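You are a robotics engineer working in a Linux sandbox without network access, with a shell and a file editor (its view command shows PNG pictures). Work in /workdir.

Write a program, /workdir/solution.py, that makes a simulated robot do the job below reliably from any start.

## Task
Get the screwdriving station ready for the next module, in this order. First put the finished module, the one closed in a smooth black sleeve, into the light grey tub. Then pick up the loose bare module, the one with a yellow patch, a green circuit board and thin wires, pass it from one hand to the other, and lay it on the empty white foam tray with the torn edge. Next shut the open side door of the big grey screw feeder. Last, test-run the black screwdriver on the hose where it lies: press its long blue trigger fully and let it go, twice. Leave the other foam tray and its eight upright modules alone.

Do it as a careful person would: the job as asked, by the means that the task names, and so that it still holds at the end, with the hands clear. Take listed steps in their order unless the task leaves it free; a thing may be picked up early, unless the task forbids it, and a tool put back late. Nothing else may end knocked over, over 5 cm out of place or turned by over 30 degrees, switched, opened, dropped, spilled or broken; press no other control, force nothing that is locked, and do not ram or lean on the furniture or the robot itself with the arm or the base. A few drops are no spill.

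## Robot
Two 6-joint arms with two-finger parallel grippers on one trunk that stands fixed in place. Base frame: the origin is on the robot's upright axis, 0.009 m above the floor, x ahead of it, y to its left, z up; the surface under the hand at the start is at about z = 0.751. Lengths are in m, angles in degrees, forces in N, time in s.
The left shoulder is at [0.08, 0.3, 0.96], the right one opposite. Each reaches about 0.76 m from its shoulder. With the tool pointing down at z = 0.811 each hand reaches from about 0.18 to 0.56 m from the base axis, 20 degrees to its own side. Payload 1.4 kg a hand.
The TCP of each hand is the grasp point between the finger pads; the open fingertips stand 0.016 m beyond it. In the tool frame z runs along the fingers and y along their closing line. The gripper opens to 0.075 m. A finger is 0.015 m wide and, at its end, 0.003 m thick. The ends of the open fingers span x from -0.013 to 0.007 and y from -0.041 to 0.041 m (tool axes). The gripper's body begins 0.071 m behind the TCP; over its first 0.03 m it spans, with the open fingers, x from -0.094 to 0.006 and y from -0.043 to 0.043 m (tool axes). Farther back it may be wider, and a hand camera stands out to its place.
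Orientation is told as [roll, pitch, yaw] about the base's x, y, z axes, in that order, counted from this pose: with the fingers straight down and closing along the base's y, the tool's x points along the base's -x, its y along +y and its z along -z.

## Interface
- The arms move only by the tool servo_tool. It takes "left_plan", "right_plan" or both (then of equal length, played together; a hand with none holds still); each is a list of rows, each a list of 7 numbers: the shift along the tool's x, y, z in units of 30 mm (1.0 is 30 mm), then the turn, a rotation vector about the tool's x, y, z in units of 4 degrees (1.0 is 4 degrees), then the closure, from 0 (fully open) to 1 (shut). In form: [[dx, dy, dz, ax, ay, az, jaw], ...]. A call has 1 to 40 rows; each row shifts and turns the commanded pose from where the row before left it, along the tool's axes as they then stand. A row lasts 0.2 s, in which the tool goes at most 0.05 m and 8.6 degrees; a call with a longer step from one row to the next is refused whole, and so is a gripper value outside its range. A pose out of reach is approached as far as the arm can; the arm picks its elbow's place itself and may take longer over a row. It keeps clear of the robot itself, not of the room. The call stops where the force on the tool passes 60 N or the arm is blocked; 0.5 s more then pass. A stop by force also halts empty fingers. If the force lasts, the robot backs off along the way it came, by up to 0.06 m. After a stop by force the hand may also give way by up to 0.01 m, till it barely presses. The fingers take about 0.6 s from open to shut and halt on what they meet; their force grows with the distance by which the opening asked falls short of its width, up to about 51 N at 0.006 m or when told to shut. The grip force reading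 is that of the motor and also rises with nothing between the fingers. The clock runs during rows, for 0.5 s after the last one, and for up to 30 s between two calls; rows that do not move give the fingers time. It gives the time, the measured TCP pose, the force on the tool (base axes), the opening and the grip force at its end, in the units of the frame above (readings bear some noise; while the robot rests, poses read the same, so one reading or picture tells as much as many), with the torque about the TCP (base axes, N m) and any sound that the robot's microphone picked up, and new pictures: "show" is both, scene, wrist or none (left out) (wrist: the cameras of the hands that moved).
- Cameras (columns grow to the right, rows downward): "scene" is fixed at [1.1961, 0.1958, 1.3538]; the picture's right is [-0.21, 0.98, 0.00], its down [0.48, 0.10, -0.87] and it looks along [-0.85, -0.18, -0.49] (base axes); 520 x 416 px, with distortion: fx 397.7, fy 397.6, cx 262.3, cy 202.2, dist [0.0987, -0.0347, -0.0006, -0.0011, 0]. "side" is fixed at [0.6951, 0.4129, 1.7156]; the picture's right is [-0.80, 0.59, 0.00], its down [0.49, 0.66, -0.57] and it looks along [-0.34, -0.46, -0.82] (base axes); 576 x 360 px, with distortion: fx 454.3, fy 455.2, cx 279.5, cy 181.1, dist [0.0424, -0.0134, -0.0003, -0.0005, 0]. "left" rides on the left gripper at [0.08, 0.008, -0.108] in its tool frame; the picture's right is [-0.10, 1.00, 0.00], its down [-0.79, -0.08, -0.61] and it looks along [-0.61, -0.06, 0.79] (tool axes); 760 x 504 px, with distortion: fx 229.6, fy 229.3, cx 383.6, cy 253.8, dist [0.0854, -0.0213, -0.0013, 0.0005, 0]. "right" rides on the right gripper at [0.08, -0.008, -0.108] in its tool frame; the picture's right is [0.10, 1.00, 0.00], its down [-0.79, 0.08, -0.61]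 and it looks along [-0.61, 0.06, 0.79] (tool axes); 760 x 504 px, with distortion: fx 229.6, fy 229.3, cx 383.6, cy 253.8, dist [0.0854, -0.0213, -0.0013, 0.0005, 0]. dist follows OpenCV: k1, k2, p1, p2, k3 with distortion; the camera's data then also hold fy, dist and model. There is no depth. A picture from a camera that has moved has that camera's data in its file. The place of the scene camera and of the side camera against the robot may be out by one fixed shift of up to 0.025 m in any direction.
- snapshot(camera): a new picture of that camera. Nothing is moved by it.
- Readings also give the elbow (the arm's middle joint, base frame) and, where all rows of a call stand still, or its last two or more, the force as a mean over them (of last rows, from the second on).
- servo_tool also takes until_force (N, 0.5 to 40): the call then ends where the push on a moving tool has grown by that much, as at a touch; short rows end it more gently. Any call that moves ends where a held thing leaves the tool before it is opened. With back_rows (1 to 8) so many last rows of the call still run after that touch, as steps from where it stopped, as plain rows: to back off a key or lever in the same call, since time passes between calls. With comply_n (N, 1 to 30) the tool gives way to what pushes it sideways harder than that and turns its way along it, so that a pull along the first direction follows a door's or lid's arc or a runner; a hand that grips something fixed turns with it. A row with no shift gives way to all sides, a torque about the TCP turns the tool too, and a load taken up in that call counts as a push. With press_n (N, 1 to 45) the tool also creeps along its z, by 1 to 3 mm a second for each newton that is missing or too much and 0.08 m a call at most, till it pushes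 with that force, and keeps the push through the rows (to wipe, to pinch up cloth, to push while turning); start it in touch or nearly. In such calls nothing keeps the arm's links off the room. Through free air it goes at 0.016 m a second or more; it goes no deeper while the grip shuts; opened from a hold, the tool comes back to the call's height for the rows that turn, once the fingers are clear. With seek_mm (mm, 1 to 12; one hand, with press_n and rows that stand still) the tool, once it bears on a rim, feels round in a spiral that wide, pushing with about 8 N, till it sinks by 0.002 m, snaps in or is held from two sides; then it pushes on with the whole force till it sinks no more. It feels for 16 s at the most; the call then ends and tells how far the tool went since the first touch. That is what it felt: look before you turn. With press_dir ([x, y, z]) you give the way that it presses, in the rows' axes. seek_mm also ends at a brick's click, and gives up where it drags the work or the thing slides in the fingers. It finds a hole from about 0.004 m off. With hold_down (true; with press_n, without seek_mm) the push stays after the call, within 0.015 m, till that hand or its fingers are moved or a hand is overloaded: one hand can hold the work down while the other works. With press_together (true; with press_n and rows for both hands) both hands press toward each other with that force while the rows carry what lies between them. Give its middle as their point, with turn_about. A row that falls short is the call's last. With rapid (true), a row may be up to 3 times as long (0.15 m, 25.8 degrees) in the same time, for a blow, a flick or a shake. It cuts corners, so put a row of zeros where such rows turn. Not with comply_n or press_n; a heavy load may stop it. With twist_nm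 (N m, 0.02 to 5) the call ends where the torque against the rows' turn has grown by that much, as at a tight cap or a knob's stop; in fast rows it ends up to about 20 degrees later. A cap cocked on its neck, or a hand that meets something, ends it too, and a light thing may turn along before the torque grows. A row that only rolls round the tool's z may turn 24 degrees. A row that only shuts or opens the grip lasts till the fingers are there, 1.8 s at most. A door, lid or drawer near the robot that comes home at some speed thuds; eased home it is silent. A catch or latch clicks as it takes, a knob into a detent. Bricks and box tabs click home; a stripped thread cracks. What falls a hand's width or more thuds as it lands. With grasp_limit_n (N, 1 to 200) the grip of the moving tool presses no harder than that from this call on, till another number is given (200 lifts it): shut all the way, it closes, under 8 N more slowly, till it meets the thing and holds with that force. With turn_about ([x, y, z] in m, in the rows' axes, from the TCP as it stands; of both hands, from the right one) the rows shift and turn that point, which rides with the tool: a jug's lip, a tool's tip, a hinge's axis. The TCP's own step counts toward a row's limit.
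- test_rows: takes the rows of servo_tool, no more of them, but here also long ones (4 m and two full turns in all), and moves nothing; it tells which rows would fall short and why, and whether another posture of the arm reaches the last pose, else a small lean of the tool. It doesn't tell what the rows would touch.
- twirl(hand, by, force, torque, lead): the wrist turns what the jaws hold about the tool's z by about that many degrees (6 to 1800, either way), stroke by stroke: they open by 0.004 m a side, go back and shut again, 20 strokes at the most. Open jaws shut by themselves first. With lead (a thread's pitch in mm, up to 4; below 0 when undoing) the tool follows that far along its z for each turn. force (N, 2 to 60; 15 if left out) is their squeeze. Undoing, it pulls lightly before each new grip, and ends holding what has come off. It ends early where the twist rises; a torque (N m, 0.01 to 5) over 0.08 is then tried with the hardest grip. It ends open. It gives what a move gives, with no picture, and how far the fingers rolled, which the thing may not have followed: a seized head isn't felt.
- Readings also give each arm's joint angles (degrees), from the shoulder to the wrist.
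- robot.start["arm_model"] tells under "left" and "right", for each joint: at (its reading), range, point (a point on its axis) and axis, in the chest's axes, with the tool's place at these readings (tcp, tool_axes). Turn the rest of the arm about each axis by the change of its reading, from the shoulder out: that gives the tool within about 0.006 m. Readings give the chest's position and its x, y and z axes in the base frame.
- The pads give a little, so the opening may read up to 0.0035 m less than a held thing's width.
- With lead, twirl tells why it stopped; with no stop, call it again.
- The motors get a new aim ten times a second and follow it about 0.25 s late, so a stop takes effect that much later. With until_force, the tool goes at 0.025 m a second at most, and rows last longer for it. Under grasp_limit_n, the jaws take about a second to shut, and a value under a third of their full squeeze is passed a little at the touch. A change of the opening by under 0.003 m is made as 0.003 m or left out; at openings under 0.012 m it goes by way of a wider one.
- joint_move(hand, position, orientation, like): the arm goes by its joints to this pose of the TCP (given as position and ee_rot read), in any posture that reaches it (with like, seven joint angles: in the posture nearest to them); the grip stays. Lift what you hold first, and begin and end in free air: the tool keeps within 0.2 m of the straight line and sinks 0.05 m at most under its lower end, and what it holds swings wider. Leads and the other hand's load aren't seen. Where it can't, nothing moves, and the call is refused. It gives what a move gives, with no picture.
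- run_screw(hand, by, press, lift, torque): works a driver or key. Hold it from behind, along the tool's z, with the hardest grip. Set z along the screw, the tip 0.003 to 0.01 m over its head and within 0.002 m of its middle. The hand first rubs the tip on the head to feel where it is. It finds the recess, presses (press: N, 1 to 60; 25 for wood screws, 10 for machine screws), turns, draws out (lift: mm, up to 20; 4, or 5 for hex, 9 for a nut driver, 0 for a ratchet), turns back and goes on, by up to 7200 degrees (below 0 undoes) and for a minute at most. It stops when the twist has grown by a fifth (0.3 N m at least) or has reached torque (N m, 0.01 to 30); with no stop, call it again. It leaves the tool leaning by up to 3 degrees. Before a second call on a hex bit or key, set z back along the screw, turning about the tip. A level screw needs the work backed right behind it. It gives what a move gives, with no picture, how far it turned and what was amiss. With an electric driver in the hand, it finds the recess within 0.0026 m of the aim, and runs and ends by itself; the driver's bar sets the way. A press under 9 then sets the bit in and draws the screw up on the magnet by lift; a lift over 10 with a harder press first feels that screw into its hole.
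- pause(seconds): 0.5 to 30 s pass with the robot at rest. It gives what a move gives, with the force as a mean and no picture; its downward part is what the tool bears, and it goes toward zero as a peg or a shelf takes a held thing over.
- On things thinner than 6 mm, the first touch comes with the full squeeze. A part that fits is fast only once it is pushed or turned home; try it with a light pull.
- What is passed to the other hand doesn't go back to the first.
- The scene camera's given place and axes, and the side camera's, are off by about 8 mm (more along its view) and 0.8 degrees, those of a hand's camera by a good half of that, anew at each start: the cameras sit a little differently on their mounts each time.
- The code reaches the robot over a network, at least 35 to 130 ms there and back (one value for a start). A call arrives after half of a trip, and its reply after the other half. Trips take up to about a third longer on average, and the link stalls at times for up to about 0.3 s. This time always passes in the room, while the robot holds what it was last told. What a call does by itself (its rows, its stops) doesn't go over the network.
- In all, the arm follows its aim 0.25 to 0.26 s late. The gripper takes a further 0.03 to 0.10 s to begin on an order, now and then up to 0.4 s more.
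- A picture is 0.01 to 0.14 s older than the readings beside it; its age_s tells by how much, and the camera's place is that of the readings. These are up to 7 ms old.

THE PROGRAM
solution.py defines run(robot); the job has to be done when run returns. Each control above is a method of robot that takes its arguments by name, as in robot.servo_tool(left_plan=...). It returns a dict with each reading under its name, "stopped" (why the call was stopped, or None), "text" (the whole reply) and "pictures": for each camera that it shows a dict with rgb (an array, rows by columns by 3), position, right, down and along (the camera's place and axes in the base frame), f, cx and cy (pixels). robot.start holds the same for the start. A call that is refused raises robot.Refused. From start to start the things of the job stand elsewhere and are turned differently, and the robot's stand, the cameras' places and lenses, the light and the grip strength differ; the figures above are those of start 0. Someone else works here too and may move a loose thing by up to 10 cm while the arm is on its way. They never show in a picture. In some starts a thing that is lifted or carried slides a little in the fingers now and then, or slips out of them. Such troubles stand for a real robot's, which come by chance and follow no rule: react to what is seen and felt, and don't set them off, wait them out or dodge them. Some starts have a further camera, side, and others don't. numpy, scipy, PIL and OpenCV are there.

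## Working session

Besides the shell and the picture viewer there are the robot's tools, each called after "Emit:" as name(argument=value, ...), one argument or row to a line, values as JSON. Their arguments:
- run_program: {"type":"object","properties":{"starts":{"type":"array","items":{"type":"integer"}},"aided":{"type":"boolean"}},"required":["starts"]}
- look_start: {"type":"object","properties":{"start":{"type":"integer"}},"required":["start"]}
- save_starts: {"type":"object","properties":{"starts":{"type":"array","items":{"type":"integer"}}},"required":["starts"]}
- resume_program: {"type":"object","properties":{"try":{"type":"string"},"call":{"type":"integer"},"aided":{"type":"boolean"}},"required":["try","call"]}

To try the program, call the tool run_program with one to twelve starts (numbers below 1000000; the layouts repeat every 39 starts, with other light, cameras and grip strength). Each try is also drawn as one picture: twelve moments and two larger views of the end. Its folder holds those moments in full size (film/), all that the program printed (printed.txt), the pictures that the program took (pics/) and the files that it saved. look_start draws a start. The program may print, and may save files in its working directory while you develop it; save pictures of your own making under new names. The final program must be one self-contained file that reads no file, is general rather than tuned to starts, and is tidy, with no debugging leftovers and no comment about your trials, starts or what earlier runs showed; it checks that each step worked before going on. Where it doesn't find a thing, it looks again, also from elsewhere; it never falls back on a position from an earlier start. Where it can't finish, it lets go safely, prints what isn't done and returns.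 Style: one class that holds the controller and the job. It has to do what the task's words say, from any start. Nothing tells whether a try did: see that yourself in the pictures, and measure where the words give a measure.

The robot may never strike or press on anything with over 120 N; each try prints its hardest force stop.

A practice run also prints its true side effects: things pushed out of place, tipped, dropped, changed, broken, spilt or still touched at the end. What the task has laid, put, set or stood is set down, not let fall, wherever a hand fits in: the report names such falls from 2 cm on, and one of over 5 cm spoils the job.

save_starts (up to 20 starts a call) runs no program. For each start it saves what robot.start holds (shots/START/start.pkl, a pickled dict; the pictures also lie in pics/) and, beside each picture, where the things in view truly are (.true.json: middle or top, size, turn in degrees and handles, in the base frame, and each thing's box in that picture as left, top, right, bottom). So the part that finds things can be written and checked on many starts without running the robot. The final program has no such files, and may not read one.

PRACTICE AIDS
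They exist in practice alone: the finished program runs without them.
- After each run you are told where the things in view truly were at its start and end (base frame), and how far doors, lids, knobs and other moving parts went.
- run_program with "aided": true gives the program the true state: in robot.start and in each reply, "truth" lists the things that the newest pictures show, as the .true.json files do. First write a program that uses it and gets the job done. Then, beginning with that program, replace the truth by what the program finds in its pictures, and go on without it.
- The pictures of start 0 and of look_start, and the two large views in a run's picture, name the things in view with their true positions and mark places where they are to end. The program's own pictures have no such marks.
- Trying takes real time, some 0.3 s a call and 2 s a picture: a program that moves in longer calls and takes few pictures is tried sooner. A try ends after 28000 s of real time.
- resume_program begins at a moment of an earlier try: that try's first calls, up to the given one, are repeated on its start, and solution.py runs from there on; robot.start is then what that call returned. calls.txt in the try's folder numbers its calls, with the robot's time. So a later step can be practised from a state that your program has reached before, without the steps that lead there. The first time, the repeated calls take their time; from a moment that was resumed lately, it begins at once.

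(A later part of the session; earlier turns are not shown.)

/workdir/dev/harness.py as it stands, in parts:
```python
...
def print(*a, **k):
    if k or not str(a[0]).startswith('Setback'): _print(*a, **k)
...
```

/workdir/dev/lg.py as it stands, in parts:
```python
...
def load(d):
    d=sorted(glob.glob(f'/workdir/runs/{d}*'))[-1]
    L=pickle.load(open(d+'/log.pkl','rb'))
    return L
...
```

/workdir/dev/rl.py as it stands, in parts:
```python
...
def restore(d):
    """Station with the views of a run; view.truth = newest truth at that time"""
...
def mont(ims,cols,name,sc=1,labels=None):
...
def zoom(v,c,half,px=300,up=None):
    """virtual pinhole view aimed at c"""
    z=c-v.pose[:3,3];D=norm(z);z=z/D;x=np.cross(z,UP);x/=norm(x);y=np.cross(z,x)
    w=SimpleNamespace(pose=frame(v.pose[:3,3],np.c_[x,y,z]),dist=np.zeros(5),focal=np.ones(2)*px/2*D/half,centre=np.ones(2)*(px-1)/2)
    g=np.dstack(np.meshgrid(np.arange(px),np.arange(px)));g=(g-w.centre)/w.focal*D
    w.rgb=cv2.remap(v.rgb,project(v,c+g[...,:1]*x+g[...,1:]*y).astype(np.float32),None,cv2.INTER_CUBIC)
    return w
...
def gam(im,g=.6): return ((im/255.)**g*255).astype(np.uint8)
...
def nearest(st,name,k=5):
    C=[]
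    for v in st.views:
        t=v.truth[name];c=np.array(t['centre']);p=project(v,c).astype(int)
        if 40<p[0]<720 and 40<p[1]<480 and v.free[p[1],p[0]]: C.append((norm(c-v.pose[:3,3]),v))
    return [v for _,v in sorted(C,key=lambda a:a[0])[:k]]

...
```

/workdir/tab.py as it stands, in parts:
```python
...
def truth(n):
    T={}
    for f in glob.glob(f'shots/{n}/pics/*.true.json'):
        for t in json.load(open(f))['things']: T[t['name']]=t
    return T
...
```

```bash
cd /workdir/dev && cat x3.py x4.py mk.sh ed.py trg.py rev.py lev.py; cat base.py | head -80
```

```text
def main(st, rec):
    def trace(*a):
        if a[0] != 'cand' or a[-1] > .8: say('  ', *a)
    st.trace = trace
    def wrap(name):
        f = getattr(st, name)
        def g(*a, **k):
            say(f'[{len(rec.log) - 1} v{len(st.views)} t{st.reading["clock"]:.0f}]', name, *[x for x in a if isinstance(x, str)])
            try: return f(*a, **k)
            except RuntimeError as e:
                if not hasattr(e, 'said'): say('  !!', e, st.reading['stopped']); e.said = 1
                raise
        setattr(st, name, g)
    for n in 'locate pick lay_down nudge_toward hand_over shut_door test_screwdriver finish'.split(): wrap(n)
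    st.work()
def main(st, rec):
    def trace(*a):
        if a[0] != 'cand' or a[-1] > .8: say('  ', *a)
    st.trace = trace
    def wrap(name):
        f = getattr(st, name)
        def g(*a, **k):
            say(f'[{len(rec.log) - 1} v{len(st.views)} t{st.reading["clock"]:.0f}]', name, *[x for x in a if isinstance(x, str)])
            try: return f(*a, **k)
            except RuntimeError as e:
                if not hasattr(e, 'said'): say('  !!', e, st.reading['stopped']); e.said = 1
                raise
        setattr(st, name, g)
    for n in 'locate pick lay_down nudge_toward hand_over shut_door test_screwdriver finish'.split(): wrap(n)
    st.survey(); st.persist(st.test_screwdriver); st.finish()
#!/bin/bash
# mk.sh experiment.py : builds ../solution.py with harness ; mk.sh : builds final
cd /workdir/dev
cat p?_*.py > sol.py
if [ -n "$1" ]; then cat sol.py harness.py $1 > ../solution.py; else cp sol.py ../solution.py; fi
python3 -m py_compile ../solution.py
def sub(f,a,b,n=1):
    s=open(f).read(); assert a in s,(f,a); open(f,'w').write(s.replace(a,b,n))
def between(f,a,b,new):
    s=open(f).read(); i=s.index(a); j=s.index(b,i+1) if b else len(s); open(f,'w').write(s[:i]+new+s[j:])
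from rl import *
for d in sys.argv[1:]:
  for D in sorted(glob.glob(f'/workdir/runs/{d}')):
    L=pickle.load(open(D+'/log.pkl','rb'));print('==',os.path.basename(D),[l.strip()[13:] for l in open(D+'/say.txt') if 'trigger plan' in l][:4]);o=[];n=0
    for i,(nm,r,kw,st) in enumerate(L):
        if 'test_screwdriver' in st and nm=='servo_tool':
            h='left' if 'left_plan' in kw else 'right';t=tr(r).get('screwdriver trigger',{})
            if 'lean' in st: o.append('%.0f:%.1f%s'%(r[h+'_force'][2],abs(t.get('now',np.nan)),'*'*('heard' in r['text'])));j=i
            elif o:
                if n<4: print('  ',j,' '.join(o))
                o=[];n+=1
from rl import *
import re
for d in sys.argv[1:]:
  for D in sorted(glob.glob(f'/workdir/runs/{d}')):
    L=pickle.load(open(D+'/log.pkl','rb'));print('==',os.path.basename(D));last='';ev=[];vals={}
    for l in open(D+'/say.txt'):
        if l[0]=='[': last=l.split(']')[0][1:]
        if '!!' in l or 'REFUSED' in l or 'nudge' in l: ev.append(f'{last}:{l.strip()[:110]}')
        m=re.match(r'\s+(confirm \w+|in holder \w+|holding|in hand|door|grip) (?:module |left |right )?([-\d.]+)(?: ([-\d.]+))?',l)
        if m: vals.setdefault(m[1].replace('confirm ','c.').replace('in holder ','h.')[:7],[]).append(('%.0f'%(float(m[2])*1000) if m[1]=='grip' else '%.2g'%float(m[2]))+('/%.0f'%float(m[3]) if m[1][0]=='c' else '/%.2f'%float(l.split()[4]) if m[1]=='door' else ''))
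    print('  ','; '.join(k+' '+','.join(v[:8]) for k,v in vals.items()))
    for e in ev[:12]: print('  ',e)
    T={};o=[]
    for i,(n,r,kw,st) in enumerate(L):
        st=[s for s in st if s not in('g','call','send','follow','persist','work','main','run','go','go_alone')];tag=f'{i}:'+'>'.join(st[-3:])
        if n in('servo_tool','joint_move') and 'refused' not in r:
            h=kw.get('hand') or ('left' if 'left_plan' in kw else 'right')
            heard=[l[7:] for l in r['text'].splitlines() if l.startswith('heard')]
            if r['stopped'] or 'out of reach' in r['text']: o.append(f"{tag} {h[0]} STOP {str(r['stopped'])[:50]}")
            elif norm(r[h+'_force'])>16 and 'lean' not in st: o.append(f"{tag} {h[0]} F{norm(r[h+'_force']):.0f}")
            if heard and not('lean' in st and 'test_screwdriver' in st): o.append(f'{tag} {heard}')
        for k,t in tr(r).items():
            if k in T and 'module' not in k and 'door' not in k and 'trigger' not in k and norm(np.subtract(t['centre'],T[k]))>.0025: o.append(f"{tag} {k} moved {norm(np.subtract(t['centre'],T[k]))*1000:.0f}");T[k]=t['centre']
            T.setdefault(k,t['centre'])
    print('  ',' | '.join(o[:14]))
from off import *
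o=[]
for n in range(39):
    s=Off(n);s.survey();s.solids['door']=[block(*b,s.things['feeder']@HINGE) for b in DOOR_BOXES]
    heading,tilt,roll=combinations(HEADINGS,np.radians(np.arange(0,61,1)),np.radians([0,-90,90]))
    spot=moved(s.things['screwdriver'],[(0.027,0,0.044)])[0];tools=frame(spot,aim(heading,tilt,roll))@frame(-APEX)
    def costs(hand):
        q=s.solve(hand,tools)[0];tips=moved(s.tool(hand,q[:,None]+1e-4*np.eye(7,6)),[APEX])[:,:,0,2]
        return 60*abs((tips[:,3:6]-tips[:,6:])/1e-4).max(1).clip(.04)+.1*abs(roll)+.3*tilt
    c,b,h=min((*s.cheapest(costs(h),[(h,raised(tools,z)) for z in (-.004,.04)],0,('screwdriver',)),h) for h in SIDE)
    q=s.solve(h,tools[b])[0]
    o.append((round(float(costs(h)[b]-.1*abs(roll[b])-.3*tilt[b])/60,3),n,h[0],np.degrees([heading[b],tilt[b],roll[b],q[2]-s.arms[h].crook]).round().astype(int).tolist(),round(float(norm((spot-s.arms[h].base)[:2])),3)))
for x in sorted(o)[::-1][:20]: print(*x)
import numpy as np, cv2, pickle, time
from scipy.spatial.transform import Rotation as Ro
np.set_printoptions(precision=4,suppress=True,linewidth=200)
R0=np.diag([-1.,1.,-1.])
def rot(v): return Ro.from_rotvec(v).as_matrix()
def rv(R): return Ro.from_matrix(R).as_rotvec()
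def rpy(r): return Ro.from_euler('xyz',r,degrees=True).as_matrix()@R0
def pose(p,R):
    T=np.eye(4);T[:3,:3]=R;T[:3,3]=p;return T
def ori(yaw=0,tilt=0,roll=0):
    # heading yaw, fingers tilted forward by tilt, rolled about own z
    return rot([0,0,np.radians(yaw)])@rot([0,-np.radians(tilt),0])@rot([0,0,np.radians(roll)])@R0
SG={'left':1,'right':-1}
LO=np.radians([-148,-88,2,-88,2,-118]);HI=np.radians([173,118,175,88,178,118])
L1=0.264;L2=0.25225;OFF=np.radians(13.76);L3=0.074;WT=np.array([0.044,0,0.1662]);ZS=0.96
def frames(hand,q):
    s=SG[hand]
    Rz=rot([0,0,-s*q[0]]);b=np.array([0.06,0.3*s,ZS])
    d=lambda a: Rz@np.array([np.sin(a),0,np.cos(a)])
    sh=b+Rz[:,0]*0.02; el=sh+L1*d(q[1]); wp=el+L2*d(q[1]+q[2]-OFF); a=q[1]+q[2]+q[3]; w=wp+L3*d(a)
    R4=Rz@rot([0,a,0]); R5=R4@rot([-s*(q[4]-np.pi/2),0,0]); R6=R5@rot([0,0,-s*q[5]])
    return dict(b=b,sh=sh,el=el,wp=wp,w=w,Rz=Rz,R4=R4,R5=R5,R6=R6,T=pose(w+R6@WT,R6))
def fk(hand,q): return frames(hand,q)['T']
def ik(hand,T):
    s=SG[hand];R=T[:3,:3];w=T[:3,3]-R@WT-np.array([0.06,0.3*s,ZS])
    az=np.arctan2(w[1],w[0]);Rl=rot([0,0,-az])@R
    a,b,c=Ro.from_matrix(Rl).as_euler('YXZ'); a%=2*np.pi
    r=np.hypot(w[0],w[1])-0.02-L3*np.sin(a);z=w[2]-L3*np.cos(a)
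    cs=(r*r+z*z-L1*L1-L2*L2)/(2*L1*L2)
    if abs(cs)>1: return None
    e=np.arccos(cs);q1=np.arctan2(r,z)-np.arctan2(L2*np.sin(e),L1+L2*np.cos(e));q2=e+OFF
    q=np.array([-s*az,q1,q2,a-q1-q2,np.pi/2-s*b,-s*c])
    return q if np.all(q>LO)&np.all(q<HI) else None
def qof(r,hand): return np.radians(np.delete(r[hand+'_joint angles'],2))
def Tof(r,hand): return pose(r[hand+'_position'],rpy(r[hand+'_ee_rot']))
class Dev:
    def __init__(s,robot):
        s.robot=robot;s.r=robot.start;s.log=[]
        s.cmd={h:Tof(s.r,h) for h in SG};s.jaw={h:0. for h in SG}
        s.rec('start',s.r)
    def rec(s,tag,r):
        s.r=r if 'left_position' in r else s.r
        s.log.append((tag,dict(r),{h:s.cmd[h].copy() for h in SG}))
    def save(s):
        for t,r,c in s.log:
            if r.get('pictures'):
                r['pictures']={k:{a:(cv2.imencode('.png',b[:,:,::-1])[1] if a=='rgb' else b) for a,b in p.items()} for k,p in r['pictures'].items()}
        pickle.dump(s.log,open('log.pkl','wb'))
    def T(s,h): return Tof(s.r,h)
    def rows(s,h,Ts,jaw):
        out=[];A=s.cmd[h]
        for B in Ts:
            out.append([*(A[:3,:3].T@(B[:3,3]-A[:3,3])/0.03),*(np.degrees(rv(A[:3,:3].T@B[:3,:3]))/4),jaw]);A=B
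        return [[float(x) for x in r] for r in out]
    def go(s,h,T,jaw=None,step=0.04,turn=8,still=0,tag='',joint=False,show=None,**kw):
        A=s.cmd[h]
        if jaw is not None: s.jaw[h]=jaw
        if joint:
            qa,qb=ik(h,A),ik(h,T)
            if qb is None: print('no ik',tag);return
            for n in range(1,60):
                Ts=[fk(h,qa+(qb-qa)*k/n) for k in range(1,n+1)]
                rr=np.array(s.rows(h,Ts,0))
                if np.linalg.norm(rr[:,:3],axis=1).max()*.03<=step and np.linalg.norm(rr[:,3:6],axis=1).max()*4<=turn: break
        else:
            w=rv(A[:3,:3].T@T[:3,:3]);d=T[:3,3]-A[:3,3]
            n=max(1,int(np.ceil(max(np.linalg.norm(d)/step,np.degrees(np.linalg.norm(w))/turn))))
            Ts=[pose(A[:3,3]+d*k/n,A[:3,:3]@rot(w*k/n)) for k in range(1,n+1)]
        Ts+=[Ts[-1]]*still
        while Ts:
            part,Ts=Ts[:40],Ts[40:]
            k=dict(kw)
            if show and not Ts: k['show']=show
            r=s.robot.servo_tool(**{h+'_plan':s.rows(h,part,s.jaw[h])},**k)
            s.cmd[h]=part[-1];s.rec(tag,r)
        M=s.T(h)
        say(tag,h,'t',r['clock'],'pos',M[:3,3],'err',((M[:3,3]-T[:3,3])*1000).round(1),np.degrees(rv(M[:3,:3]@T[:3,:3].T)).round(1),'F',r[h+'_force'],'w',r[h+'_width'],r[h+'_grip_force'],r['stopped'])
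        return r
def say(*a): print(*a,file=open('say.txt','a'))
```

```bash
cd /workdir/dev && sed -n 55,120p p2_arm.py; cat rl.py harness.py; ls ../runs | tail -30; python3 trg.py '017*'; python3 rev.py '017*'
```

```text
    def read_pose(self, hand):
        axes = Rotation.from_euler("xyz", self.reading[f"{hand}_ee_rot"], degrees=True)
        return frame(self.reading[f"{hand}_position"], axes.as_matrix() @ FINGERS_DOWN)

    def read_joints(self, hand):
        angles = np.delete(self.reading[f"{hand}_joint angles"], 2)
        return np.radians(angles) + self.arms[hand].slack

    def links(self, hand, joints):
        """Poses of upper arm, forearm, wrist and tool at these joint angles."""
        arm, side = self.arms[hand], SIDE[hand]
        q = np.moveaxis(joints, -1, 0)
        root = frame(arm.base, turn(2, -side * q[0]))
        upper = root @ frame((arm.links[0], 0, 0), turn(1, q[1]))
        fore = upper @ frame(UP * arm.links[1], turn(1, q[2] - arm.crook))
        wrist = fore @ frame(UP * arm.links[2], turn(1, q[3] + arm.crook))
        swivel = turn(0, side * (np.pi / 2 - q[4])) @ turn(2, -side * q[5])
        return upper, fore, wrist, wrist @ frame(UP * arm.links[3], swivel) @ frame(arm.grip)

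    def joint_error(self, hand, joints, errors=None):
        """True minus read joint angles: fixed offsets and the sag under the arm's weight."""
        errors = self.arms[hand].errors if errors is None else errors
        q = np.moveaxis(joints, -1, 0)
        pitch = q[1] + q[2] + q[3]
        wrist = np.sin(pitch) * np.sin(q[4])
        elbow = 0.7 * np.sin(q[1] + q[2] - self.arms[hand].crook) + 0.3 * wrist
        shoulder = 0.55 * np.sin(q[1]) + 0.45 * elbow
        loads = [0 * pitch, shoulder, elbow, wrist, -np.cos(pitch) * np.cos(q[4]), 0 * pitch]
        return errors[:6] + errors[6:12] * np.stack(loads, -1)

    def joints(self, hand):
        """The true joint angles now."""
        joints = self.read_joints(hand)
        return joints + self.joint_error(hand, joints)

    def tool(self, hand, joints=None):
        """The true pose of the tool, now or at the given true joint angles."""
        joints = self.joints(hand) if joints is None else joints
        return self.arms[hand].stand @ self.links(hand, joints)[3] @ self.arms[hand].rest_error

    def leverage(self, hand, joints):
        """How the fingertips move with a turn of each joint."""
        tools = self.tool(hand, joints[..., None, :] + 1e-4 * np.eye(7, 6))
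        tips = moved(tools, [APEX])[..., 0, :]
        return (tips[..., :6, :] - tips[..., 6:, :]) / 1e-4

    def solve(self, hand, poses):
        """True joint angles for true tool poses, and which of the poses are in reach."""
        arm, side = self.arms[hand], SIDE[hand]
        offset, upper, fore, last = arm.links
        wrist = inverse(arm.stand) @ poses @ inverse(arm.rest_error) @ frame(-arm.grip)
        place = wrist[..., :3, 3] - arm.base
        axes = turn(2, -bearing(place)) @ wrist[..., :3, :3]
        pitch = np.arctan2(axes[..., 0, 2], axes[..., 2, 2]) % (2 * np.pi)
        swivel = -np.arcsin(np.clip(axes[..., 1, 2], -1, 1))
        roll = np.arctan2(axes[..., 1, 0], axes[..., 1, 1])
        out = norm(place[..., :2]) - offset - last * np.sin(pitch)
        up = place[..., 2] - last * np.cos(pitch)
        cosine = (out ** 2 + up ** 2 - upper ** 2 - fore ** 2) / (2 * upper * fore)
        bend = np.arccos(np.clip(cosine, -1, 1))
        lift = np.arctan2(out, up) - np.arctan2(fore * np.sin(bend), upper + fore * np.cos(bend))
        joints = np.stack([-side * bearing(place), lift, bend + arm.crook,
                           pitch - lift - bend - arm.crook, np.pi / 2 - side * swivel,
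                           -side * roll], -1)
        read = joints - self.joint_error(hand, joints)
        inside = (np.minimum(joints, read) > arm.low) & (np.maximum(joints, read) < arm.high)
import pickle,glob,sys,os
from sol import *
np.set_printoptions(precision=4,suppress=True,linewidth=200)
def rdir(d): return sorted(glob.glob(f'/workdir/runs/{d}'))[-1] if glob.glob(f'/workdir/runs/{d}') else sorted(glob.glob(f'/workdir/runs/{d}*'))[-1]
def log(d): return pickle.load(open(rdir(d)+'/log.pkl','rb'))
def dec(r):
    r=dict(r)
    if r.get('pictures'): r['pictures']={k:{**p,'rgb':np.ascontiguousarray(cv2.imdecode(p['rgb'],1)[:,:,::-1])} for k,p in r['pictures'].items()}
    return r
def tr(r): return {t['name']:t for t in r.get('truth',[])}
def restore(d):
    """Station with the views of a run; view.truth = newest truth at that time"""
    L=log(d);S=pickle.load(open(rdir(d)+'/state.pkl','rb'))
    st=Station(SimpleNamespace(start=dec(L[0][1]),Refused=KeyError));st.L=L
    st.arms,st.bench,st.things,st.solids,st.matches=S['arms'],S['bench'],S['things'],S['solids'],S['matches']
    T={};k=0
    for i,(n,r,kw,_) in enumerate(L):
        T.update(tr(r))
        if n=='snapshot' and kw['camera'] in SIDE and k<len(S['views']):
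            v=SimpleNamespace(**S['views'][k]);k+=1;v.rgb=dec(r)['pictures'][kw['camera']]['rgb'];H,W=v.rgb.shape[:2]
            for m in('free','mat'): setattr(v,m,np.unpackbits(getattr(v,m))[:H*W].reshape(H,W))
            v.evidence=None;v.truth=dict(T);v.call=i;st.views.append(v)
    st.truth=T
    return st
def mont(ims,cols,name,sc=1,labels=None):
    ims=[cv2.resize(i,None,fx=sc,fy=sc,interpolation=cv2.INTER_CUBIC if sc>1 else cv2.INTER_AREA) for i in ims]
    H=max(i.shape[0] for i in ims);W=max(i.shape[1] for i in ims)
    out=np.zeros((H*((len(ims)+cols-1)//cols),W*cols,3),np.uint8)
    for k,i in enumerate(ims):
        if i.ndim==2: i=np.dstack([i]*3)
        i=np.ascontiguousarray(i)
        if labels is not None: cv2.putText(i,str(labels[k]),(3,14),0,0.45,(255,255,0),1,cv2.LINE_AA)
        out[k//cols*H:k//cols*H+i.shape[0],k%cols*W:k%cols*W+i.shape[1]]=i
    cv2.imwrite('/workdir/v/'+name+'.png',out[:,:,::-1])
def zoom(v,c,half,px=300,up=None):
    """virtual pinhole view aimed at c"""
    z=c-v.pose[:3,3];D=norm(z);z=z/D;x=np.cross(z,UP);x/=norm(x);y=np.cross(z,x)
    w=SimpleNamespace(pose=frame(v.pose[:3,3],np.c_[x,y,z]),dist=np.zeros(5),focal=np.ones(2)*px/2*D/half,centre=np.ones(2)*(px-1)/2)
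    g=np.dstack(np.meshgrid(np.arange(px),np.arange(px)));g=(g-w.centre)/w.focal*D
    w.rgb=cv2.remap(v.rgb,project(v,c+g[...,:1]*x+g[...,1:]*y).astype(np.float32),None,cv2.INTER_CUBIC)
    return w
def drawbox(im,v,pose,lo,hi,col=(255,0,255)):
    P=moved(pose,np.array(list(product(*zip(lo,hi)))))
    for a in range(8):
        for b in (1,2,4):
            if not a&b: cv2.polylines(im,[(project(v,np.linspace(P[a],P[a|b],12))*16).astype(np.int32)],False,col,1,cv2.LINE_AA,4)
def tpose(t): return frame(t['centre'],turn(2,np.radians(t['yaw'])))
def gam(im,g=.6): return ((im/255.)**g*255).astype(np.uint8)
def ortho(V,pose,ax,at,rx,ry,res,tick=.01,g=.6):
    a,b=np.meshgrid(np.arange(rx[0],rx[1],res),np.arange(ry[1],ry[0],-res))
    P=np.zeros(a.shape+(3,));o=[k for k in range(3) if k!=ax];P[...,o[0]]=a;P[...,o[1]]=b;P[...,ax]=at
    P=P@pose[:3,:3].T+pose[:3,3];S=0;W=1e-6
    for v in V:
        p=project(v,P).astype(np.float32);w=cv2.remap(v.free.astype(np.float32),p,None,1)[...,None]
        S=S+w*cv2.remap(v.rgb,p,None,cv2.INTER_CUBIC);W=W+w
    im=gam(S/W,g);ov=im.copy()
    for x in np.arange(np.ceil(rx[0]/tick),rx[1]/tick):
        u=int((x*tick-rx[0])/res);cv2.line(ov,(u,0),(u,9999),(0,255,255));cv2.putText(im,'%d'%round(x*tick*1000),(u-8,10),0,.35,(255,255,0));cv2.putText(ov,'%d'%round(x*tick*1000),(u-8,10),0,.35,(255,255,0))
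    for y in np.arange(np.ceil(ry[0]/tick),ry[1]/tick):
        u=int((ry[1]-y*tick)/res);cv2.line(ov,(0,u),(9999,u),(0,255,255));cv2.putText(im,'%d'%round(y*tick*1000),(0,u),0,.35,(255,255,0));cv2.putText(ov,'%d'%round(y*tick*1000),(0,u),0,.35,(255,255,0))
    return cv2.addWeighted(im,.75,ov,.25,0)
def nearest(st,name,k=5):
    C=[]
    for v in st.views:
        t=v.truth[name];c=np.array(t['centre']);p=project(v,c).astype(int)
        if 40<p[0]<720 and 40<p[1]<480 and v.free[p[1],p[0]]: C.append((norm(c-v.pose[:3,3]),v))
    return [v for _,v in sorted(C,key=lambda a:a[0])[:k]]

NAMES={'sleeved module':'sleeved module','bare module':'electronics module','tub':'pass tub','tray':'torn foam tray','screwdriver':'screwdriver trigger','feeder':'separator door'}
def truepose(T,name):
    t=T[NAMES[name]]
    if name=='screwdriver': return frame(t['centre'],turn(2,np.radians(T['auto-feed screwdriver']['yaw']+180)))@frame((0,0,-.0423))
    if name=='feeder': return frame(t['pivot'],turn(2,np.radians(T['auto-feed screwdriver']['yaw']+146.8)))@frame((-.157,-.003,-.165))
    P=tpose(t)
    if name=='sleeved module': return P@frame((-.0035,0,0))
    if name!='bare module': P[2,3]=t['foot_top_z'][0]
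    return P
def perr(P,Q,name):
    d=to_vector(inverse(Q)@P);a=np.degrees(d[5]);m={'tub':180,'tray':90}.get(name,360)
    return np.r_[d[:3]*1000,(a+m/2)%m-m/2].round(1)


# ======== dev harness
import pickle, time, traceback
def say(*a):
    with np.printoptions(precision=4, suppress=True, linewidth=200):
        print(*a, file=open('say.txt', 'a'))
_print = print
def print(*a, **k):
    if k or not str(a[0]).startswith('Setback'): _print(*a, **k)
class Rec:
    def __init__(s, robot):
        s.r = robot; s.start = robot.start; s.Refused = robot.Refused; s.log = []; s.add('start', {}, robot.start)
    def add(s, name, kw, r):
        r = dict(r)
        if r.get('pictures'):
            r['pictures'] = {k: {a: (cv2.imencode('.png', b[:, :, ::-1])[1] if a == 'rgb' else b) for a, b in p.items()} for k, p in r['pictures'].items()}
        st = [f.name for f in traceback.extract_stack()[:-2] if f.name not in ('<module>',)]
        s.log.append((name, r, kw, st[-7:]))
    def __getattr__(s, name):
        def call(**kw):
            try: r = getattr(s.r, name)(**kw)
            except s.Refused as e:
                say('REFUSED', name, e); s.add(name, kw, {'refused': str(e)}); raise
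            s.add(name, kw, r); return r
        return call
def run(robot):
    rec = Rec(robot); st = Station(rec); t = time.process_time()
    try: main(st, rec)
    finally:
        say('cpu', time.process_time() - t)
        pickle.dump(rec.log, open('log.pkl', 'wb'))
        pickle.dump(dict(arms=st.arms, bench=st.bench, things=st.things, solids=st.solids, moved_at=st.moved_at, matches=st.matches, views=[{k: (np.packbits(x) if k in ('free', 'mat') else x) for k, x in vars(v).items() if not (isinstance(x, (np.ndarray, dict)) and k not in ('free', 'mat') and (isinstance(x, dict) or x.size > 1000))} for v in st.views]), open('state.pkl', 'wb'))
010_start1
010_start22
011_start1
011_start22
012_start1
012_start11
012_start2
012_start4
013_start10
013_start19
013_start29
013_start3
013_start31
013_start35
013_start5
013_start7
014_start10
014_start11
014_start2
014_start31
014_start35
015_start10
015_start35
016_start10
016_start35
016_start5
017_start10
017_start29
017_start35
017_start5
== 017_start10 ['right 18.01 [60.  61.5  0. ]', 'right 18.26 [340.   58.5   0. ]', 'right 18.31 [60.  61.5  0. ]', 'right 18.07 [60.  61.5  0. ]']
   77 4:0.0 6:0.0 9:0.0 11:0.0 14:0.0 16:0.4 16:0.0 19:0.0 3:0.0
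   94 2:0.0 5:0.0 9:0.0 12:0.0 14:0.0 17:0.0 18:0.0 21:0.0 4:0.0
   121 5:0.0 6:0.0 7:0.0 11:0.0 15:0.0 17:0.0 20:0.1 21:0.5 11:0.4
   137 2:0.0 4:0.0 8:0.0 12:0.0 14:0.0 16:0.0 17:0.0 -1:0.0
== 017_start29 ['right 15.13 [330.   58.5   0. ]', 'right 15.19 [330.   58.5   0. ]', 'right 15.26 [70.  61.5  0. ]', 'right 15.71 [60.  52.5  0. ]']
   64 4:0.0 7:0.0 9:0.0 11:0.0 15:0.0 17:0.0 19:0.0 23:0.0 24:0.0 27:0.0 -0:0.0
   84 5:0.0 7:0.0 10:0.0 12:0.4 15:0.0 17:0.0 20:0.0 23:0.0 25:0.0 3:0.0
   119 2:0.0 6:0.0 9:0.0 12:0.3 13:0.0 15:0.0 16:0.0 19:0.0 -2:0.0
   153 4:0.0 7:0.0 10:0.0 12:0.1 12:0.0 15:0.1 17:0.1 0:0.0
== 017_start35 ['right 21.56 [40.  58.5  0. ]', 'right 21.69 [20.  55.5  0. ]', 'right 21.24 [50.  61.5  0. ]', 'right 21.19 [20. 54.  0.]']
   60 4:0.0 7:0.0 11:0.0 13:0.0 16:0.3 18:0.5 4:0.0
   90 3:0.0 5:0.0 9:0.0 13:0.0 13:0.1 17:1.0 19:1.6 4:0.0*
   106 4:0.0 6:0.0 9:0.0 12:0.0 14:0.1 15:0.5 17:0.9 4:0.0
   133 4:0.0 7:0.0 10:0.0 12:0.0 13:0.2 18:0.7 20:1.7* 4:0.0*
== 017_start5 ['right 7.89 [10.   7.5 90. ]']
   69 7:0.0 11:0.0 14:0.0 16:0.0 18:0.2 20:0.8 24:1.0 25:1.5 27:1.8 29:2.1* 40:3.4 3:0.0
   85 8:0.0 9:0.0 13:0.0 16:0.0 18:0.4 21:0.7 23:1.0 25:1.5 27:1.7 28:2.2* 40:3.4 5:0.0
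== 017_start10
   c.screw 0.85/5,0.75/5,0.89/7,0.84/8,0.88/3,0.84/6,0.88/4
   45 v18 t82:!! the fingers didn't get over the trigger None
   59 v21 t121:!! the trigger didn't click None
   79 v22 t151:!! the trigger didn't click None
   96 v23 t178:!! the screwdriver is not where it was None
   99 v24 t184:!! the trigger didn't click None
   123 v27 t226:!! the trigger didn't click None
   138 v28 t248:!! the trigger didn't click None
   158 v29 t275:!! the trigger doesn't give None
   158 v29 t275:!! the trigger doesn't give None
   158 v29 t275:!! the trigger doesn't give None
   158 v29 t275:!! the trigger doesn't give None
   158 v29 t275:!! the trigger doesn't give None
   77:test_screwdriver>press>lean r STOP stopped in row 2 (right hand): the arm was blocked | 84:test_screwdriver>settle r F16 | 94:test_screwdriver>press>lean r STOP stopped in row 2 (right hand): the arm was blocked | 94:test_screwdriver>press>lean screwdriver direction switch moved 3 | 95:test_screwdriver>slide screwdriver direction switch moved 3 | 120:test_screwdriver>press>lean clear screw tube moved 4 | 120:test_screwdriver>press>lean screwdriver direction switch moved 3 | 121:test_screwdriver>press>lean r STOP stopped in row 2 (right hand): the arm was blocked | 121:test_screwdriver>press>lean clear screw tube moved 3 | 121:test_screwdriver>press>lean screwdriver direction switch moved 4 | 135:test_screwdriver>press>lean clear screw tube moved 4 | 135:test_screwdriver>press>lean screwdriver direction switch moved 3 | 136:test_screwdriver>press>lean auto-feed screwdriver moved 5 | 136:test_screwdriver>press>lean clear screw tube moved 5
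== 017_start29
   c.screw 0.74/6,0.72/4,0.89/9,0.9/5,0.78/5,0.78/8,0.76/4,0.89/6
   39 v16 t66:!! the trigger didn't click None
   65 v19 t115:!! the trigger didn't click None
   85 v20 t143:!! the screwdriver is not where it was None
   88 v21 t151:!! the fingers didn't get over the trigger None
   101 v24 t176:!! the trigger didn't click None
   120 v25 t204:!! the screwdriver is not where it was None
   123 v26 t208:!! the fingers didn't get over the trigger None
   136 v29 t230:!! the trigger didn't click None
   154 v30 t258:!! the screwdriver is not where it was None
   157 v31 t264:!! the trigger didn't click None
   180 v34 t304:!! the trigger doesn't give None
   180 v34 t304:!! the trigger doesn't give None
   119:test_screwdriver>press>lean clear screw tube moved 3 | 119:test_screwdriver>press>lean screwdriver direction switch moved 3 | 120:test_screwdriver>slide auto-feed screwdriver moved 4 | 153:test_screwdriver>press>lean clear screw tube moved 5 | 153:test_screwdriver>press>lean screwdriver direction switch moved 9 | 173:test_screwdriver>press>lean auto-feed screwdriver moved 3
== 017_start35
   c.screw 0.86/6,0.84/12,0.86/6,0.84/3,0.71/19,0.81/3
   39 v16 t64:!! the trigger didn't click None
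   62 v19 t120:!! the screwdriver is not where it was None
   64 v20 t123:!! the fingers didn't get over the trigger None
   77 v23 t147:!! the trigger didn't click None
   108 v24 t187:!! the screwdriver is not where it was None
   43:locate>look_at r F16 | 45:test_screwdriver>travel r F16 | 60:test_screwdriver>press>lean r STOP stopped in row 2 (right hand): the arm was blocked | 61:test_screwdriver>slide clear screw tube moved 5 | 61:test_screwdriver>slide auto-feed screwdriver moved 4 | 61:test_screwdriver>slide screwdriver direction switch moved 9 | 90:test_screwdriver>press>lean r STOP stopped in row 2 (right hand): the arm was blocked | 90:test_screwdriver>press>lean clear screw tube moved 5 | 90:test_screwdriver>press>lean auto-feed screwdriver moved 5 | 90:test_screwdriver>press>lean screwdriver direction switch moved 5 | 91:test_screwdriver>slide clear screw tube moved 5 | 91:test_screwdriver>slide auto-feed screwdriver moved 5 | 91:test_screwdriver>slide screwdriver direction switch moved 4 | 93:test_screwdriver>slide ['click']
== 017_start5
   c.screw 0.9/1
   
```

View /workdir/start0/pics/000_side.png

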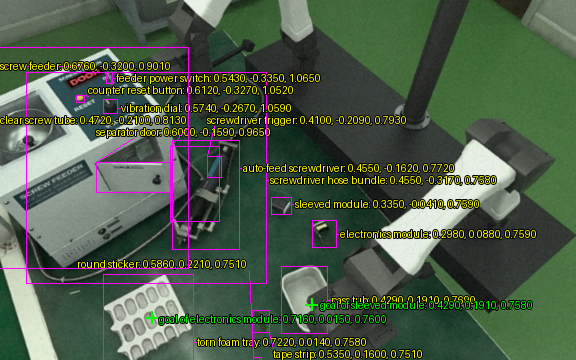

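```bash
cd /workdir/dev && ls ../runs/017_start10 ../runs/017_start10/film | head -40; python3 trg.py '013*' '014*' '015*'; python3 - <<'E'
import json,glob,numpy as np
o=[]
for n in range(39):
    T={}
    for f in glob.glob(f'/workdir/shots/{n}/pics/*.true.json'):
        d=json.load(open(f))
        d=d if isinstance(d,list) else d.get('things',d)
        for t in d: T[t['name']]=t
    t=T['screwdriver trigger'];c=np.array(t['centre'])
    o.append((round(min(np.hypot(c[0]-.06,c[1]+.3),np.hypot(c[0]-.06,c[1]-.3)),3),round(np.hypot(c[0]-.06,c[1]-.3),3),n,c.round(3).tolist(),T['auto-feed screwdriver']['yaw']))
for x in sorted(o)[::-1][:12]: print(*x)
print(t)
E
```

```text
../runs/017_start10:
calls.txt
film
film.png
log.pkl
pics
printed.txt
say.txt
solution.py
state.pkl

../runs/017_start10/film:
00_0s.png
01_16s.png
02_34s.png
03_57s.png
04_82s.png
05_109s.png
06_121s.png
07_145s.png
08_175s.png
09_212s.png
10_250s.png
11_280s.png
== 013_start10 ['right 0.4 [20. 55.] 0.022', 'right 0.42 [10. 55.] 0.022', 'right 0.45 [ 0. 55.] 0.022', 'right 0.54 [ 0. 60.] 0.022']
   156 4:0.0 6:0.0 9:0.0 11:0.0 14:0.0 17:0.1 20:0.4 1:0.0
   171 5:0.0 6:0.0 9:0.0 12:0.0 14:0.0 17:0.0 3:0.0
   188 4:0.0 6:0.0 9:0.0 12:0.0 15:0.0 18:0.0 20:0.5 2:0.0
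   205 4:0.0 6:0.0 9:0.0 11:0.0 13:0.0 18:0.0 2:0.0
== 013_start19 ['right -0.21 [110.  10.] 0.022']
   133 7:0.0 7:0.0 12:1.2 13:1.5* 21:3.4 4:0.0
   142 6:0.0 9:0.2 11:0.7 15:2.1* 22:3.4 5:0.0
== 013_start29 ['right 0.22 [30. 50.] 0.022', 'right 0.26 [10. 45.] 0.022', 'right 0.25 [20. 50.] 0.022']
   151 3:0.0 6:0.0 8:0.0 12:0.4 16:0.8 18:1.7 21:2.5* 3:0.0 3:0.0
   163 5:0.0 6:0.0 9:0.0 12:0.0 16:0.0 18:0.0 20:0.0 23:0.0 1:0.0
   190 4:0.0 7:0.0 9:0.0 13:0.0 15:1.0 17:1.5 19:2.3* 4:0.7 2:0.6
== 013_start3 ['right -0.24 [100.   0.] 0.022']
   128 7:0.0 10:0.0 12:0.0 14:0.0 17:0.0 19:0.5 23:1.0 24:1.4 28:1.9 27:2.0 30:2.5* 46:3.4 4:0.0
   144 7:0.0 8:0.0 13:0.0 15:0.0 18:0.0 19:0.5 22:1.2 26:1.6 26:1.9 29:2.2* 42:3.4 4:0.0
== 013_start31 ['left -0.06 [10. 15.] 0.022', 'left 0.19 [10. 40.] 0.022']
   163 3:0.0 8:0.0 10:0.0 11:0.0 15:0.0 17:0.0 23:0.0 24:0.0 27:0.0 28:0.0 30:0.0 33:0.0 35:0.0 40:0.0 43:0.0 3:0.0
   180 6:0.0 9:0.0 11:0.4 14:1.2 15:1.6 18:2.7* 27:3.4 1:0.0
   195 7:0.0 8:0.0 11:0.4 14:1.1 15:2.0 18:2.6* 27:3.4 1:0.0
== 013_start35 ['right 0.59 [30. 60.] 0.022', 'right 0.66 [10. 60.] 0.022', 'right 0.74 [30. 60.] 0.016', 'right 0.87 [ 0. 60.] 0.022']
   159 5:0.0 8:0.0 10:0.0 13:0.0 14:0.2 17:0.7 4:0.0 3:0.0
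   170 4:0.0 -1:0.0
   188 4:0.0 7:0.0 9:0.0 12:0.0 13:0.0 18:0.0 4:0.0 2:0.0
   199 3:0.0 2:0.0
== 013_start5 ['right 0.1 [330.  35.] 0.022', 'right 0.24 [310.  40.] 0.022', 'right 0.14 [330.  40.] 0.022', 'right 0.22 [330.  40.] 0.022']
   176 6:0.0 8:0.0 11:0.0 15:0.0 16:0.0 19:0.4 21:0.5 23:1.1 25:1.1 28:1.7 4:0.0
   200 6:0.0 9:0.0 11:0.0 14:0.0 17:0.1 20:0.3 21:0.5 24:1.1 24:1.1 27:1.6 30:2.3* 2:0.0 2:0.0
   218 7:0.0 7:0.0 12:0.0 13:0.0 15:0.0 18:0.0 20:0.0 23:0.0 26:0.0 26:0.0 28:0.0 31:0.0 33:0.0 36:0.0 2:0.0
   240 6:0.0 10:0.0 13:0.0 14:0.0 17:0.0 18:0.3 21:0.7 22:0.8 25:0.9 4:0.0
== 013_start7 ['right -0.23 [90.  0.] 0.022']
   121 7:1.0 8:1.9 10:3.0* 17:3.4 4:0.9
   132 6:1.2 9:2.7* 13:3.4 5:0.6
== 014_start10 []
== 014_start11 []
== 014_start2 []
== 014_start31 []
== 014_start35 []
== 015_start10 []
== 015_start35 []
0.691 0.744 35 [0.709, -0.063, 0.801] -98.0
0.672 0.774 10 [0.708, -0.123, 0.796] -94.0
0.641 0.75 29 [0.677, -0.126, 0.8] -100.0
0.616 0.739 2 [0.655, -0.139, 0.811] -100.0
0.612 0.612 11 [0.621, 0.055, 0.811] -102.0
0.513 0.513 31 [0.561, 0.192, 0.808] -93.0
0.48 0.757 32 [0.54, -0.286, 0.81] -135.0
0.477 0.667 6 [0.522, -0.181, 0.801] -141.0
0.469 0.707 37 [0.524, -0.233, 0.811] -133.0
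0.469 0.699 21 [0.523, -0.224, 0.811] -135.0
0.46 0.726 23 [0.519, -0.263, 0.802] -135.0
0.452 0.788 4 [0.51, -0.347, 0.81] -141.0
{'name': 'screwdriver trigger', 'centre': [0.475, -0.253, 0.809], 'handles': [[0.49, -0.238, 0.811]], 'moves': 'turns', 'axis': [-0.72, 0.69, 0.0], 'pivot': [0.454, -0.275, 0.807], 'now': -0.0, 'shut_open': [0.0, 3.0]}
```

```bash
cd /workdir/dev && ls ../shots/10/pics ../shots/35/pics; python3 - <<'E'
from rl import *
ims=[]
for d in ('017_start10','017_start35'):
    st=restore(d)
    c=np.array(st.truth['screwdriver trigger']['centre'])
    for v in nearest(st,'screwdriver trigger',12)[::4]:
        ims.append(gam(zoom(v,c,.16,420).rgb))
mont(ims,3,'o')
E
```

```text
../shots/10/pics:
000_left.json
000_left.png
000_left.true.json
000_right.json
000_right.png
000_right.true.json
000_scene.json
000_scene.png
000_scene.true.json
000_side.json
000_side.png
000_side.true.json

../shots/35/pics:
000_left.json
000_left.png
000_left.true.json
000_right.json
000_right.png
000_right.true.json
000_scene.json
000_scene.png
000_scene.true.json
000_side.json
000_side.png
000_side.true.json
```

View /workdir/v/o.png

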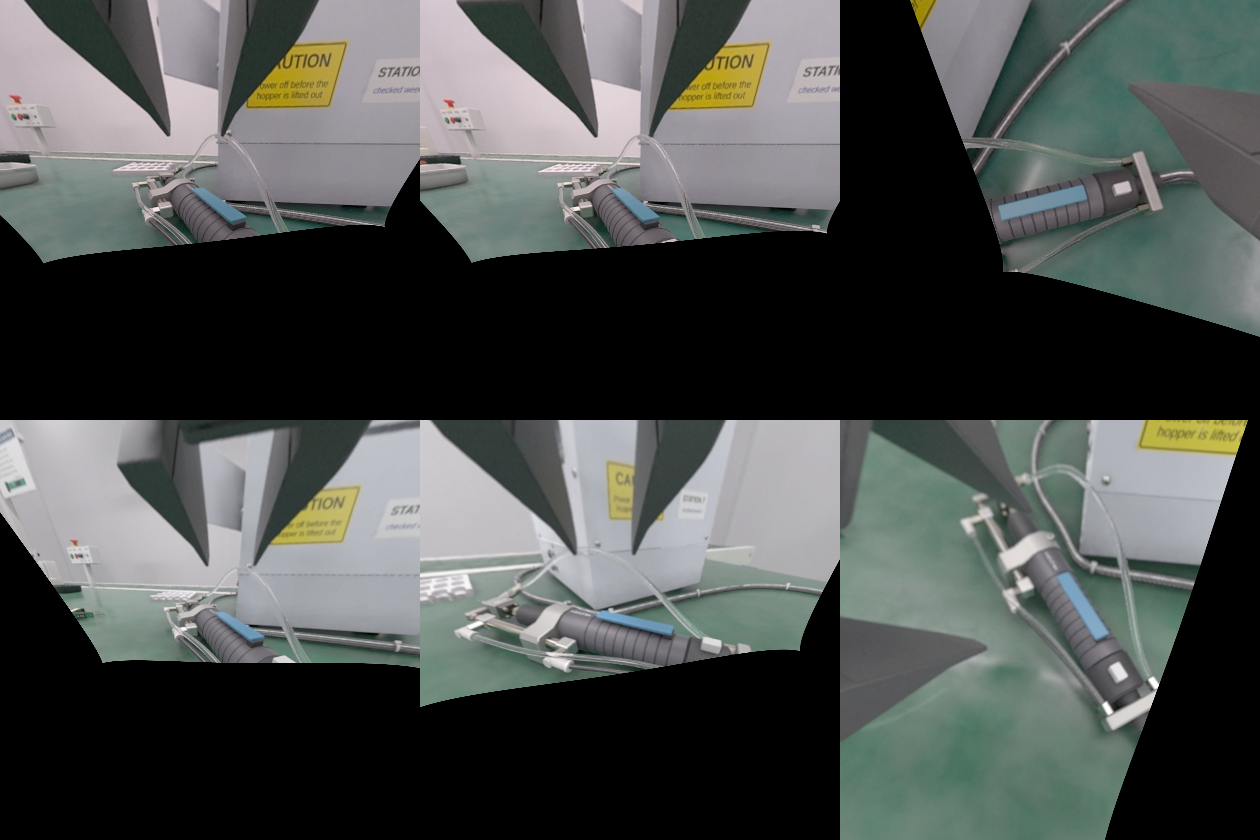

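View /workdir/runs/017_start10/film/05_109s.png

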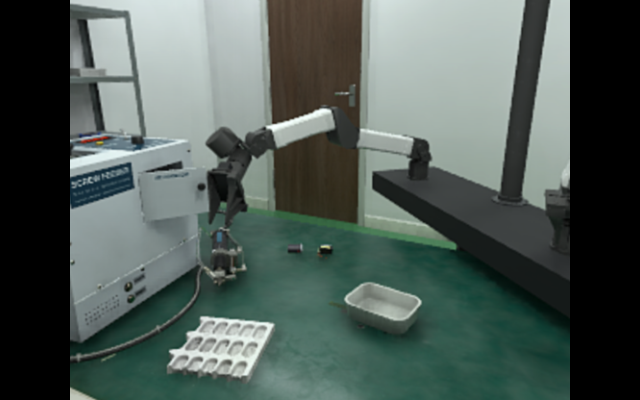

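```bash
cd /workdir/dev && cat blk.py; python3 blk.py '017*' '015*' 2>&1 | cut -c1-200 | head -60; cat ../runs/015_start10/say.txt | grep -v cand | cut -c1-170 | tail -50
```

```text
from rl import *
rows=[]
for D in sorted(sum([glob.glob(f'/workdir/runs/{d}') for d in sys.argv[1:]],[])):
    L=pickle.load(open(D+'/log.pkl','rb'));st=Station(SimpleNamespace(start=dec(L[0][1]),Refused=KeyError));cmd={h:st.read_pose(h) for h in SIDE}
    for i,(nm,r,kw,_) in enumerate(L):
        if nm not in('servo_tool','joint_move') or 'refused' in r: continue
        prev=st.reading;h=kw.get('hand') or ('left' if 'left_plan' in kw else 'right')
        P=st.read_pose(h);q=st.read_joints(h);st.reading=r
        if nm=='joint_move': cmd[h]=P;continue
        for row in np.array(kw[h+'_plan']): cmd[h]=cmd[h]@from_vector(np.r_[row[:3]*.03,np.radians(row[3:6]*4)])
        if not r['stopped']: P=st.read_pose(h);q=st.read_joints(h)
        e=to_vector(inverse(P)@cmd[h]);dq=np.degrees(st.solve(h,cmd[h])[0]-q)
        if norm(e[:3])>.15 or r['stopped']: rows.append((norm(e[:3]),f"{os.path.basename(D)} {i} n{len(kw[h+'_plan'])} pos {norm(e[:3]):.3f} rot {np.degrees(norm(e[3:])):.0f} dq {dq.round(0)[1:4]} F {np.round(r[h+'_force'])} {(r['stopped'] or '')[11:58]} {'OOR' if 'out of reach' in r['text'] else ''}",bool(r['stopped'])))
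        if r['stopped'] or 'out of reach' in r['text']: cmd[h]=st.read_pose(h)
rows.sort()
for r in [x for x in rows if not x[2]][-12:]+[x for x in rows if x[2]]: print(r[1])
017_start10 76 n2 pos 0.222 rot 37 dq [ 9.  7. 20.] F [-0. -2. 19.]  
017_start35 132 n2 pos 0.222 rot 35 dq [10.  6. 20.] F [-2. -1. 20.]  
017_start29 83 n2 pos 0.225 rot 36 dq [11.  7. 16.] F [-1. -1. 25.]  
017_start35 105 n2 pos 0.228 rot 36 dq [10.  5. 21.] F [ 3.  1. 17.]  
017_start35 89 n2 pos 0.228 rot 35 dq [ 9.  8. 19.] F [-0. -0. 19.]  
017_start10 93 n2 pos 0.230 rot 37 dq [11.  4. 21.] F [ 4.  1. 21.]  
015_start35 54 n2 pos 0.230 rot 36 dq [ 9.  7. 19.] F [-1. -2. 18.]  
015_start35 68 n2 pos 0.230 rot 36 dq [ 9.  5. 21.] F [ 3.  1. 17.]  
017_start10 155 n2 pos 0.233 rot 37 dq [10.  7. 20.] F [ 1.  2. 21.]  
015_start10 66 n2 pos 0.234 rot 37 dq [11.  5. 21.] F [-4. -0. 22.]  
017_start29 63 n2 pos 0.235 rot 38 dq [12.  7. 17.] F [-5. -4. 27.]  
017_start10 120 n2 pos 0.236 rot 38 dq [10.  7. 20.] F [ 4.  2. 21.]  
015_start10 81 n2 pos 0.240 rot 37 dq [11.  6. 20.] F [-11.  -4.   3.] row 2 (right hand): the arm was blocked (hand o 
017_start10 77 n2 pos 0.249 rot 41 dq [10.  8. 22.] F [-9. -4.  3.] row 2 (right hand): the arm was blocked (hand o 
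015_start35 55 n2 pos 0.252 rot 38 dq [10.  8. 19.] F [-11.  -6.   3.] row 2 (right hand): the arm was blocked (hand o 
015_start35 69 n2 pos 0.252 rot 38 dq [11.  5. 22.] F [-10.  -4.   4.] row 2 (right hand): the arm was blocked (hand o 
017_start35 133 n6 pos 0.253 rot 40 dq [11.  7. 22.] F [-11.  -4.   4.] row 6 (right hand): the arm was blocked (hand o 
015_start10 67 n2 pos 0.254 rot 39 dq [13.  6. 21.] F [-9. -2.  2.] row 2 (right hand): the arm was blocked (hand o 
017_start35 60 n2 pos 0.257 rot 40 dq [10.  7. 23.] F [-16.  -5.   4.] row 2 (right hand): the arm was blocked (hand o 
017_start10 94 n2 pos 0.257 rot 42 dq [12.  5. 23.] F [-8. -1.  4.] row 2 (right hand): the arm was blocked (hand o 
017_start35 106 n2 pos 0.258 rot 41 dq [11.  6. 24.] F [-10.  -6.   4.] row 2 (right hand): the arm was blocked (hand o 
017_start35 90 n2 pos 0.259 rot 40 dq [10.  9. 21.] F [-14.  -6.   4.] row 2 (right hand): the arm was blocked (hand o 
017_start10 156 n2 pos 0.261 rot 42 dq [12.  8. 22.] F [-12.  -5.  11.] row 2 (right hand): the arm was blocked (hand o 
017_start10 121 n2 pos 0.264 rot 43 dq [11.  8. 22.] F [-10.  -4.  11.] row 2 (right hand): the arm was blocked (hand o 
plan right 9.95 [20. 48.] 0.15532434476233528 [17.3986 74.3402 37.0639 21.7635 87.8889 -1.3941]
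handle in own frame [[20.6046 -2.6513 40.1939]]
-2 3.2 [28. -4. 45.]
   (18, 0) 0.1 [23.  7. 35.] [-5. -1. 17.] [0. 0. 0.] 
   (22, 1) 0.8 [24.  4. 31.] [-5. -2. 20.] [0. 0. 0.] 
   (26, 4) 1.3 [26. -1. 30.] [-4. -0. 22.] [ 0.  0. -1.] 
   (30, 7) 0.5 [ 31. -17.  36.] [-9. -2.  2.] [0. 0. 0.] stopped in row 2 (right hand): the arm was blocked (hand on something 
-2 2.4 [28. -5. 50.]
   (18, 2) 0.0 [26. -3. 36.] [-5. -2. 17.] [-1. -1.  0.] 
   (22, 5) 0.2 [26. -6. 30.] [ 2.  0. 18.] [-1. -1.  0.] 
   (26, 8) 0.4 [ 26. -12.  27.] [-0. -0. 18.] [ 6. -2.  0.] 
   (30, 12) 0.0 [ 31. -30.  39.] [-11.  -4.   3.] [-2. -1.  0.] stopped in row 2 (right hand): the arm was blocked (hand on something 
-2 0 [28. -4. 48.]
   p 0.0 [ 35. -26.  33.] [-2. -0.  5.] [ 1. -1.  0.] 
      stops so far: 2
   p 0.0 [ 38. -51.  24.] [-8. -3. 11.] [17. -2. -1.] 
      stops so far: 2
   p 0.0 [ 39. -53.  20.] [-5. -2. 28.] [-2. -1.  0.] 
      stops so far: 2
   p 0.0 [ 39. -51.  10.] [-9. -3. 36.] [-2. -1.  0.] 
      stops so far: 2
   p 0.0 [ 38. -50.   6.] [-9. -3. 38.] [-2. -1.  0.] 
      stops so far: 2
cpu 25.468330844
```

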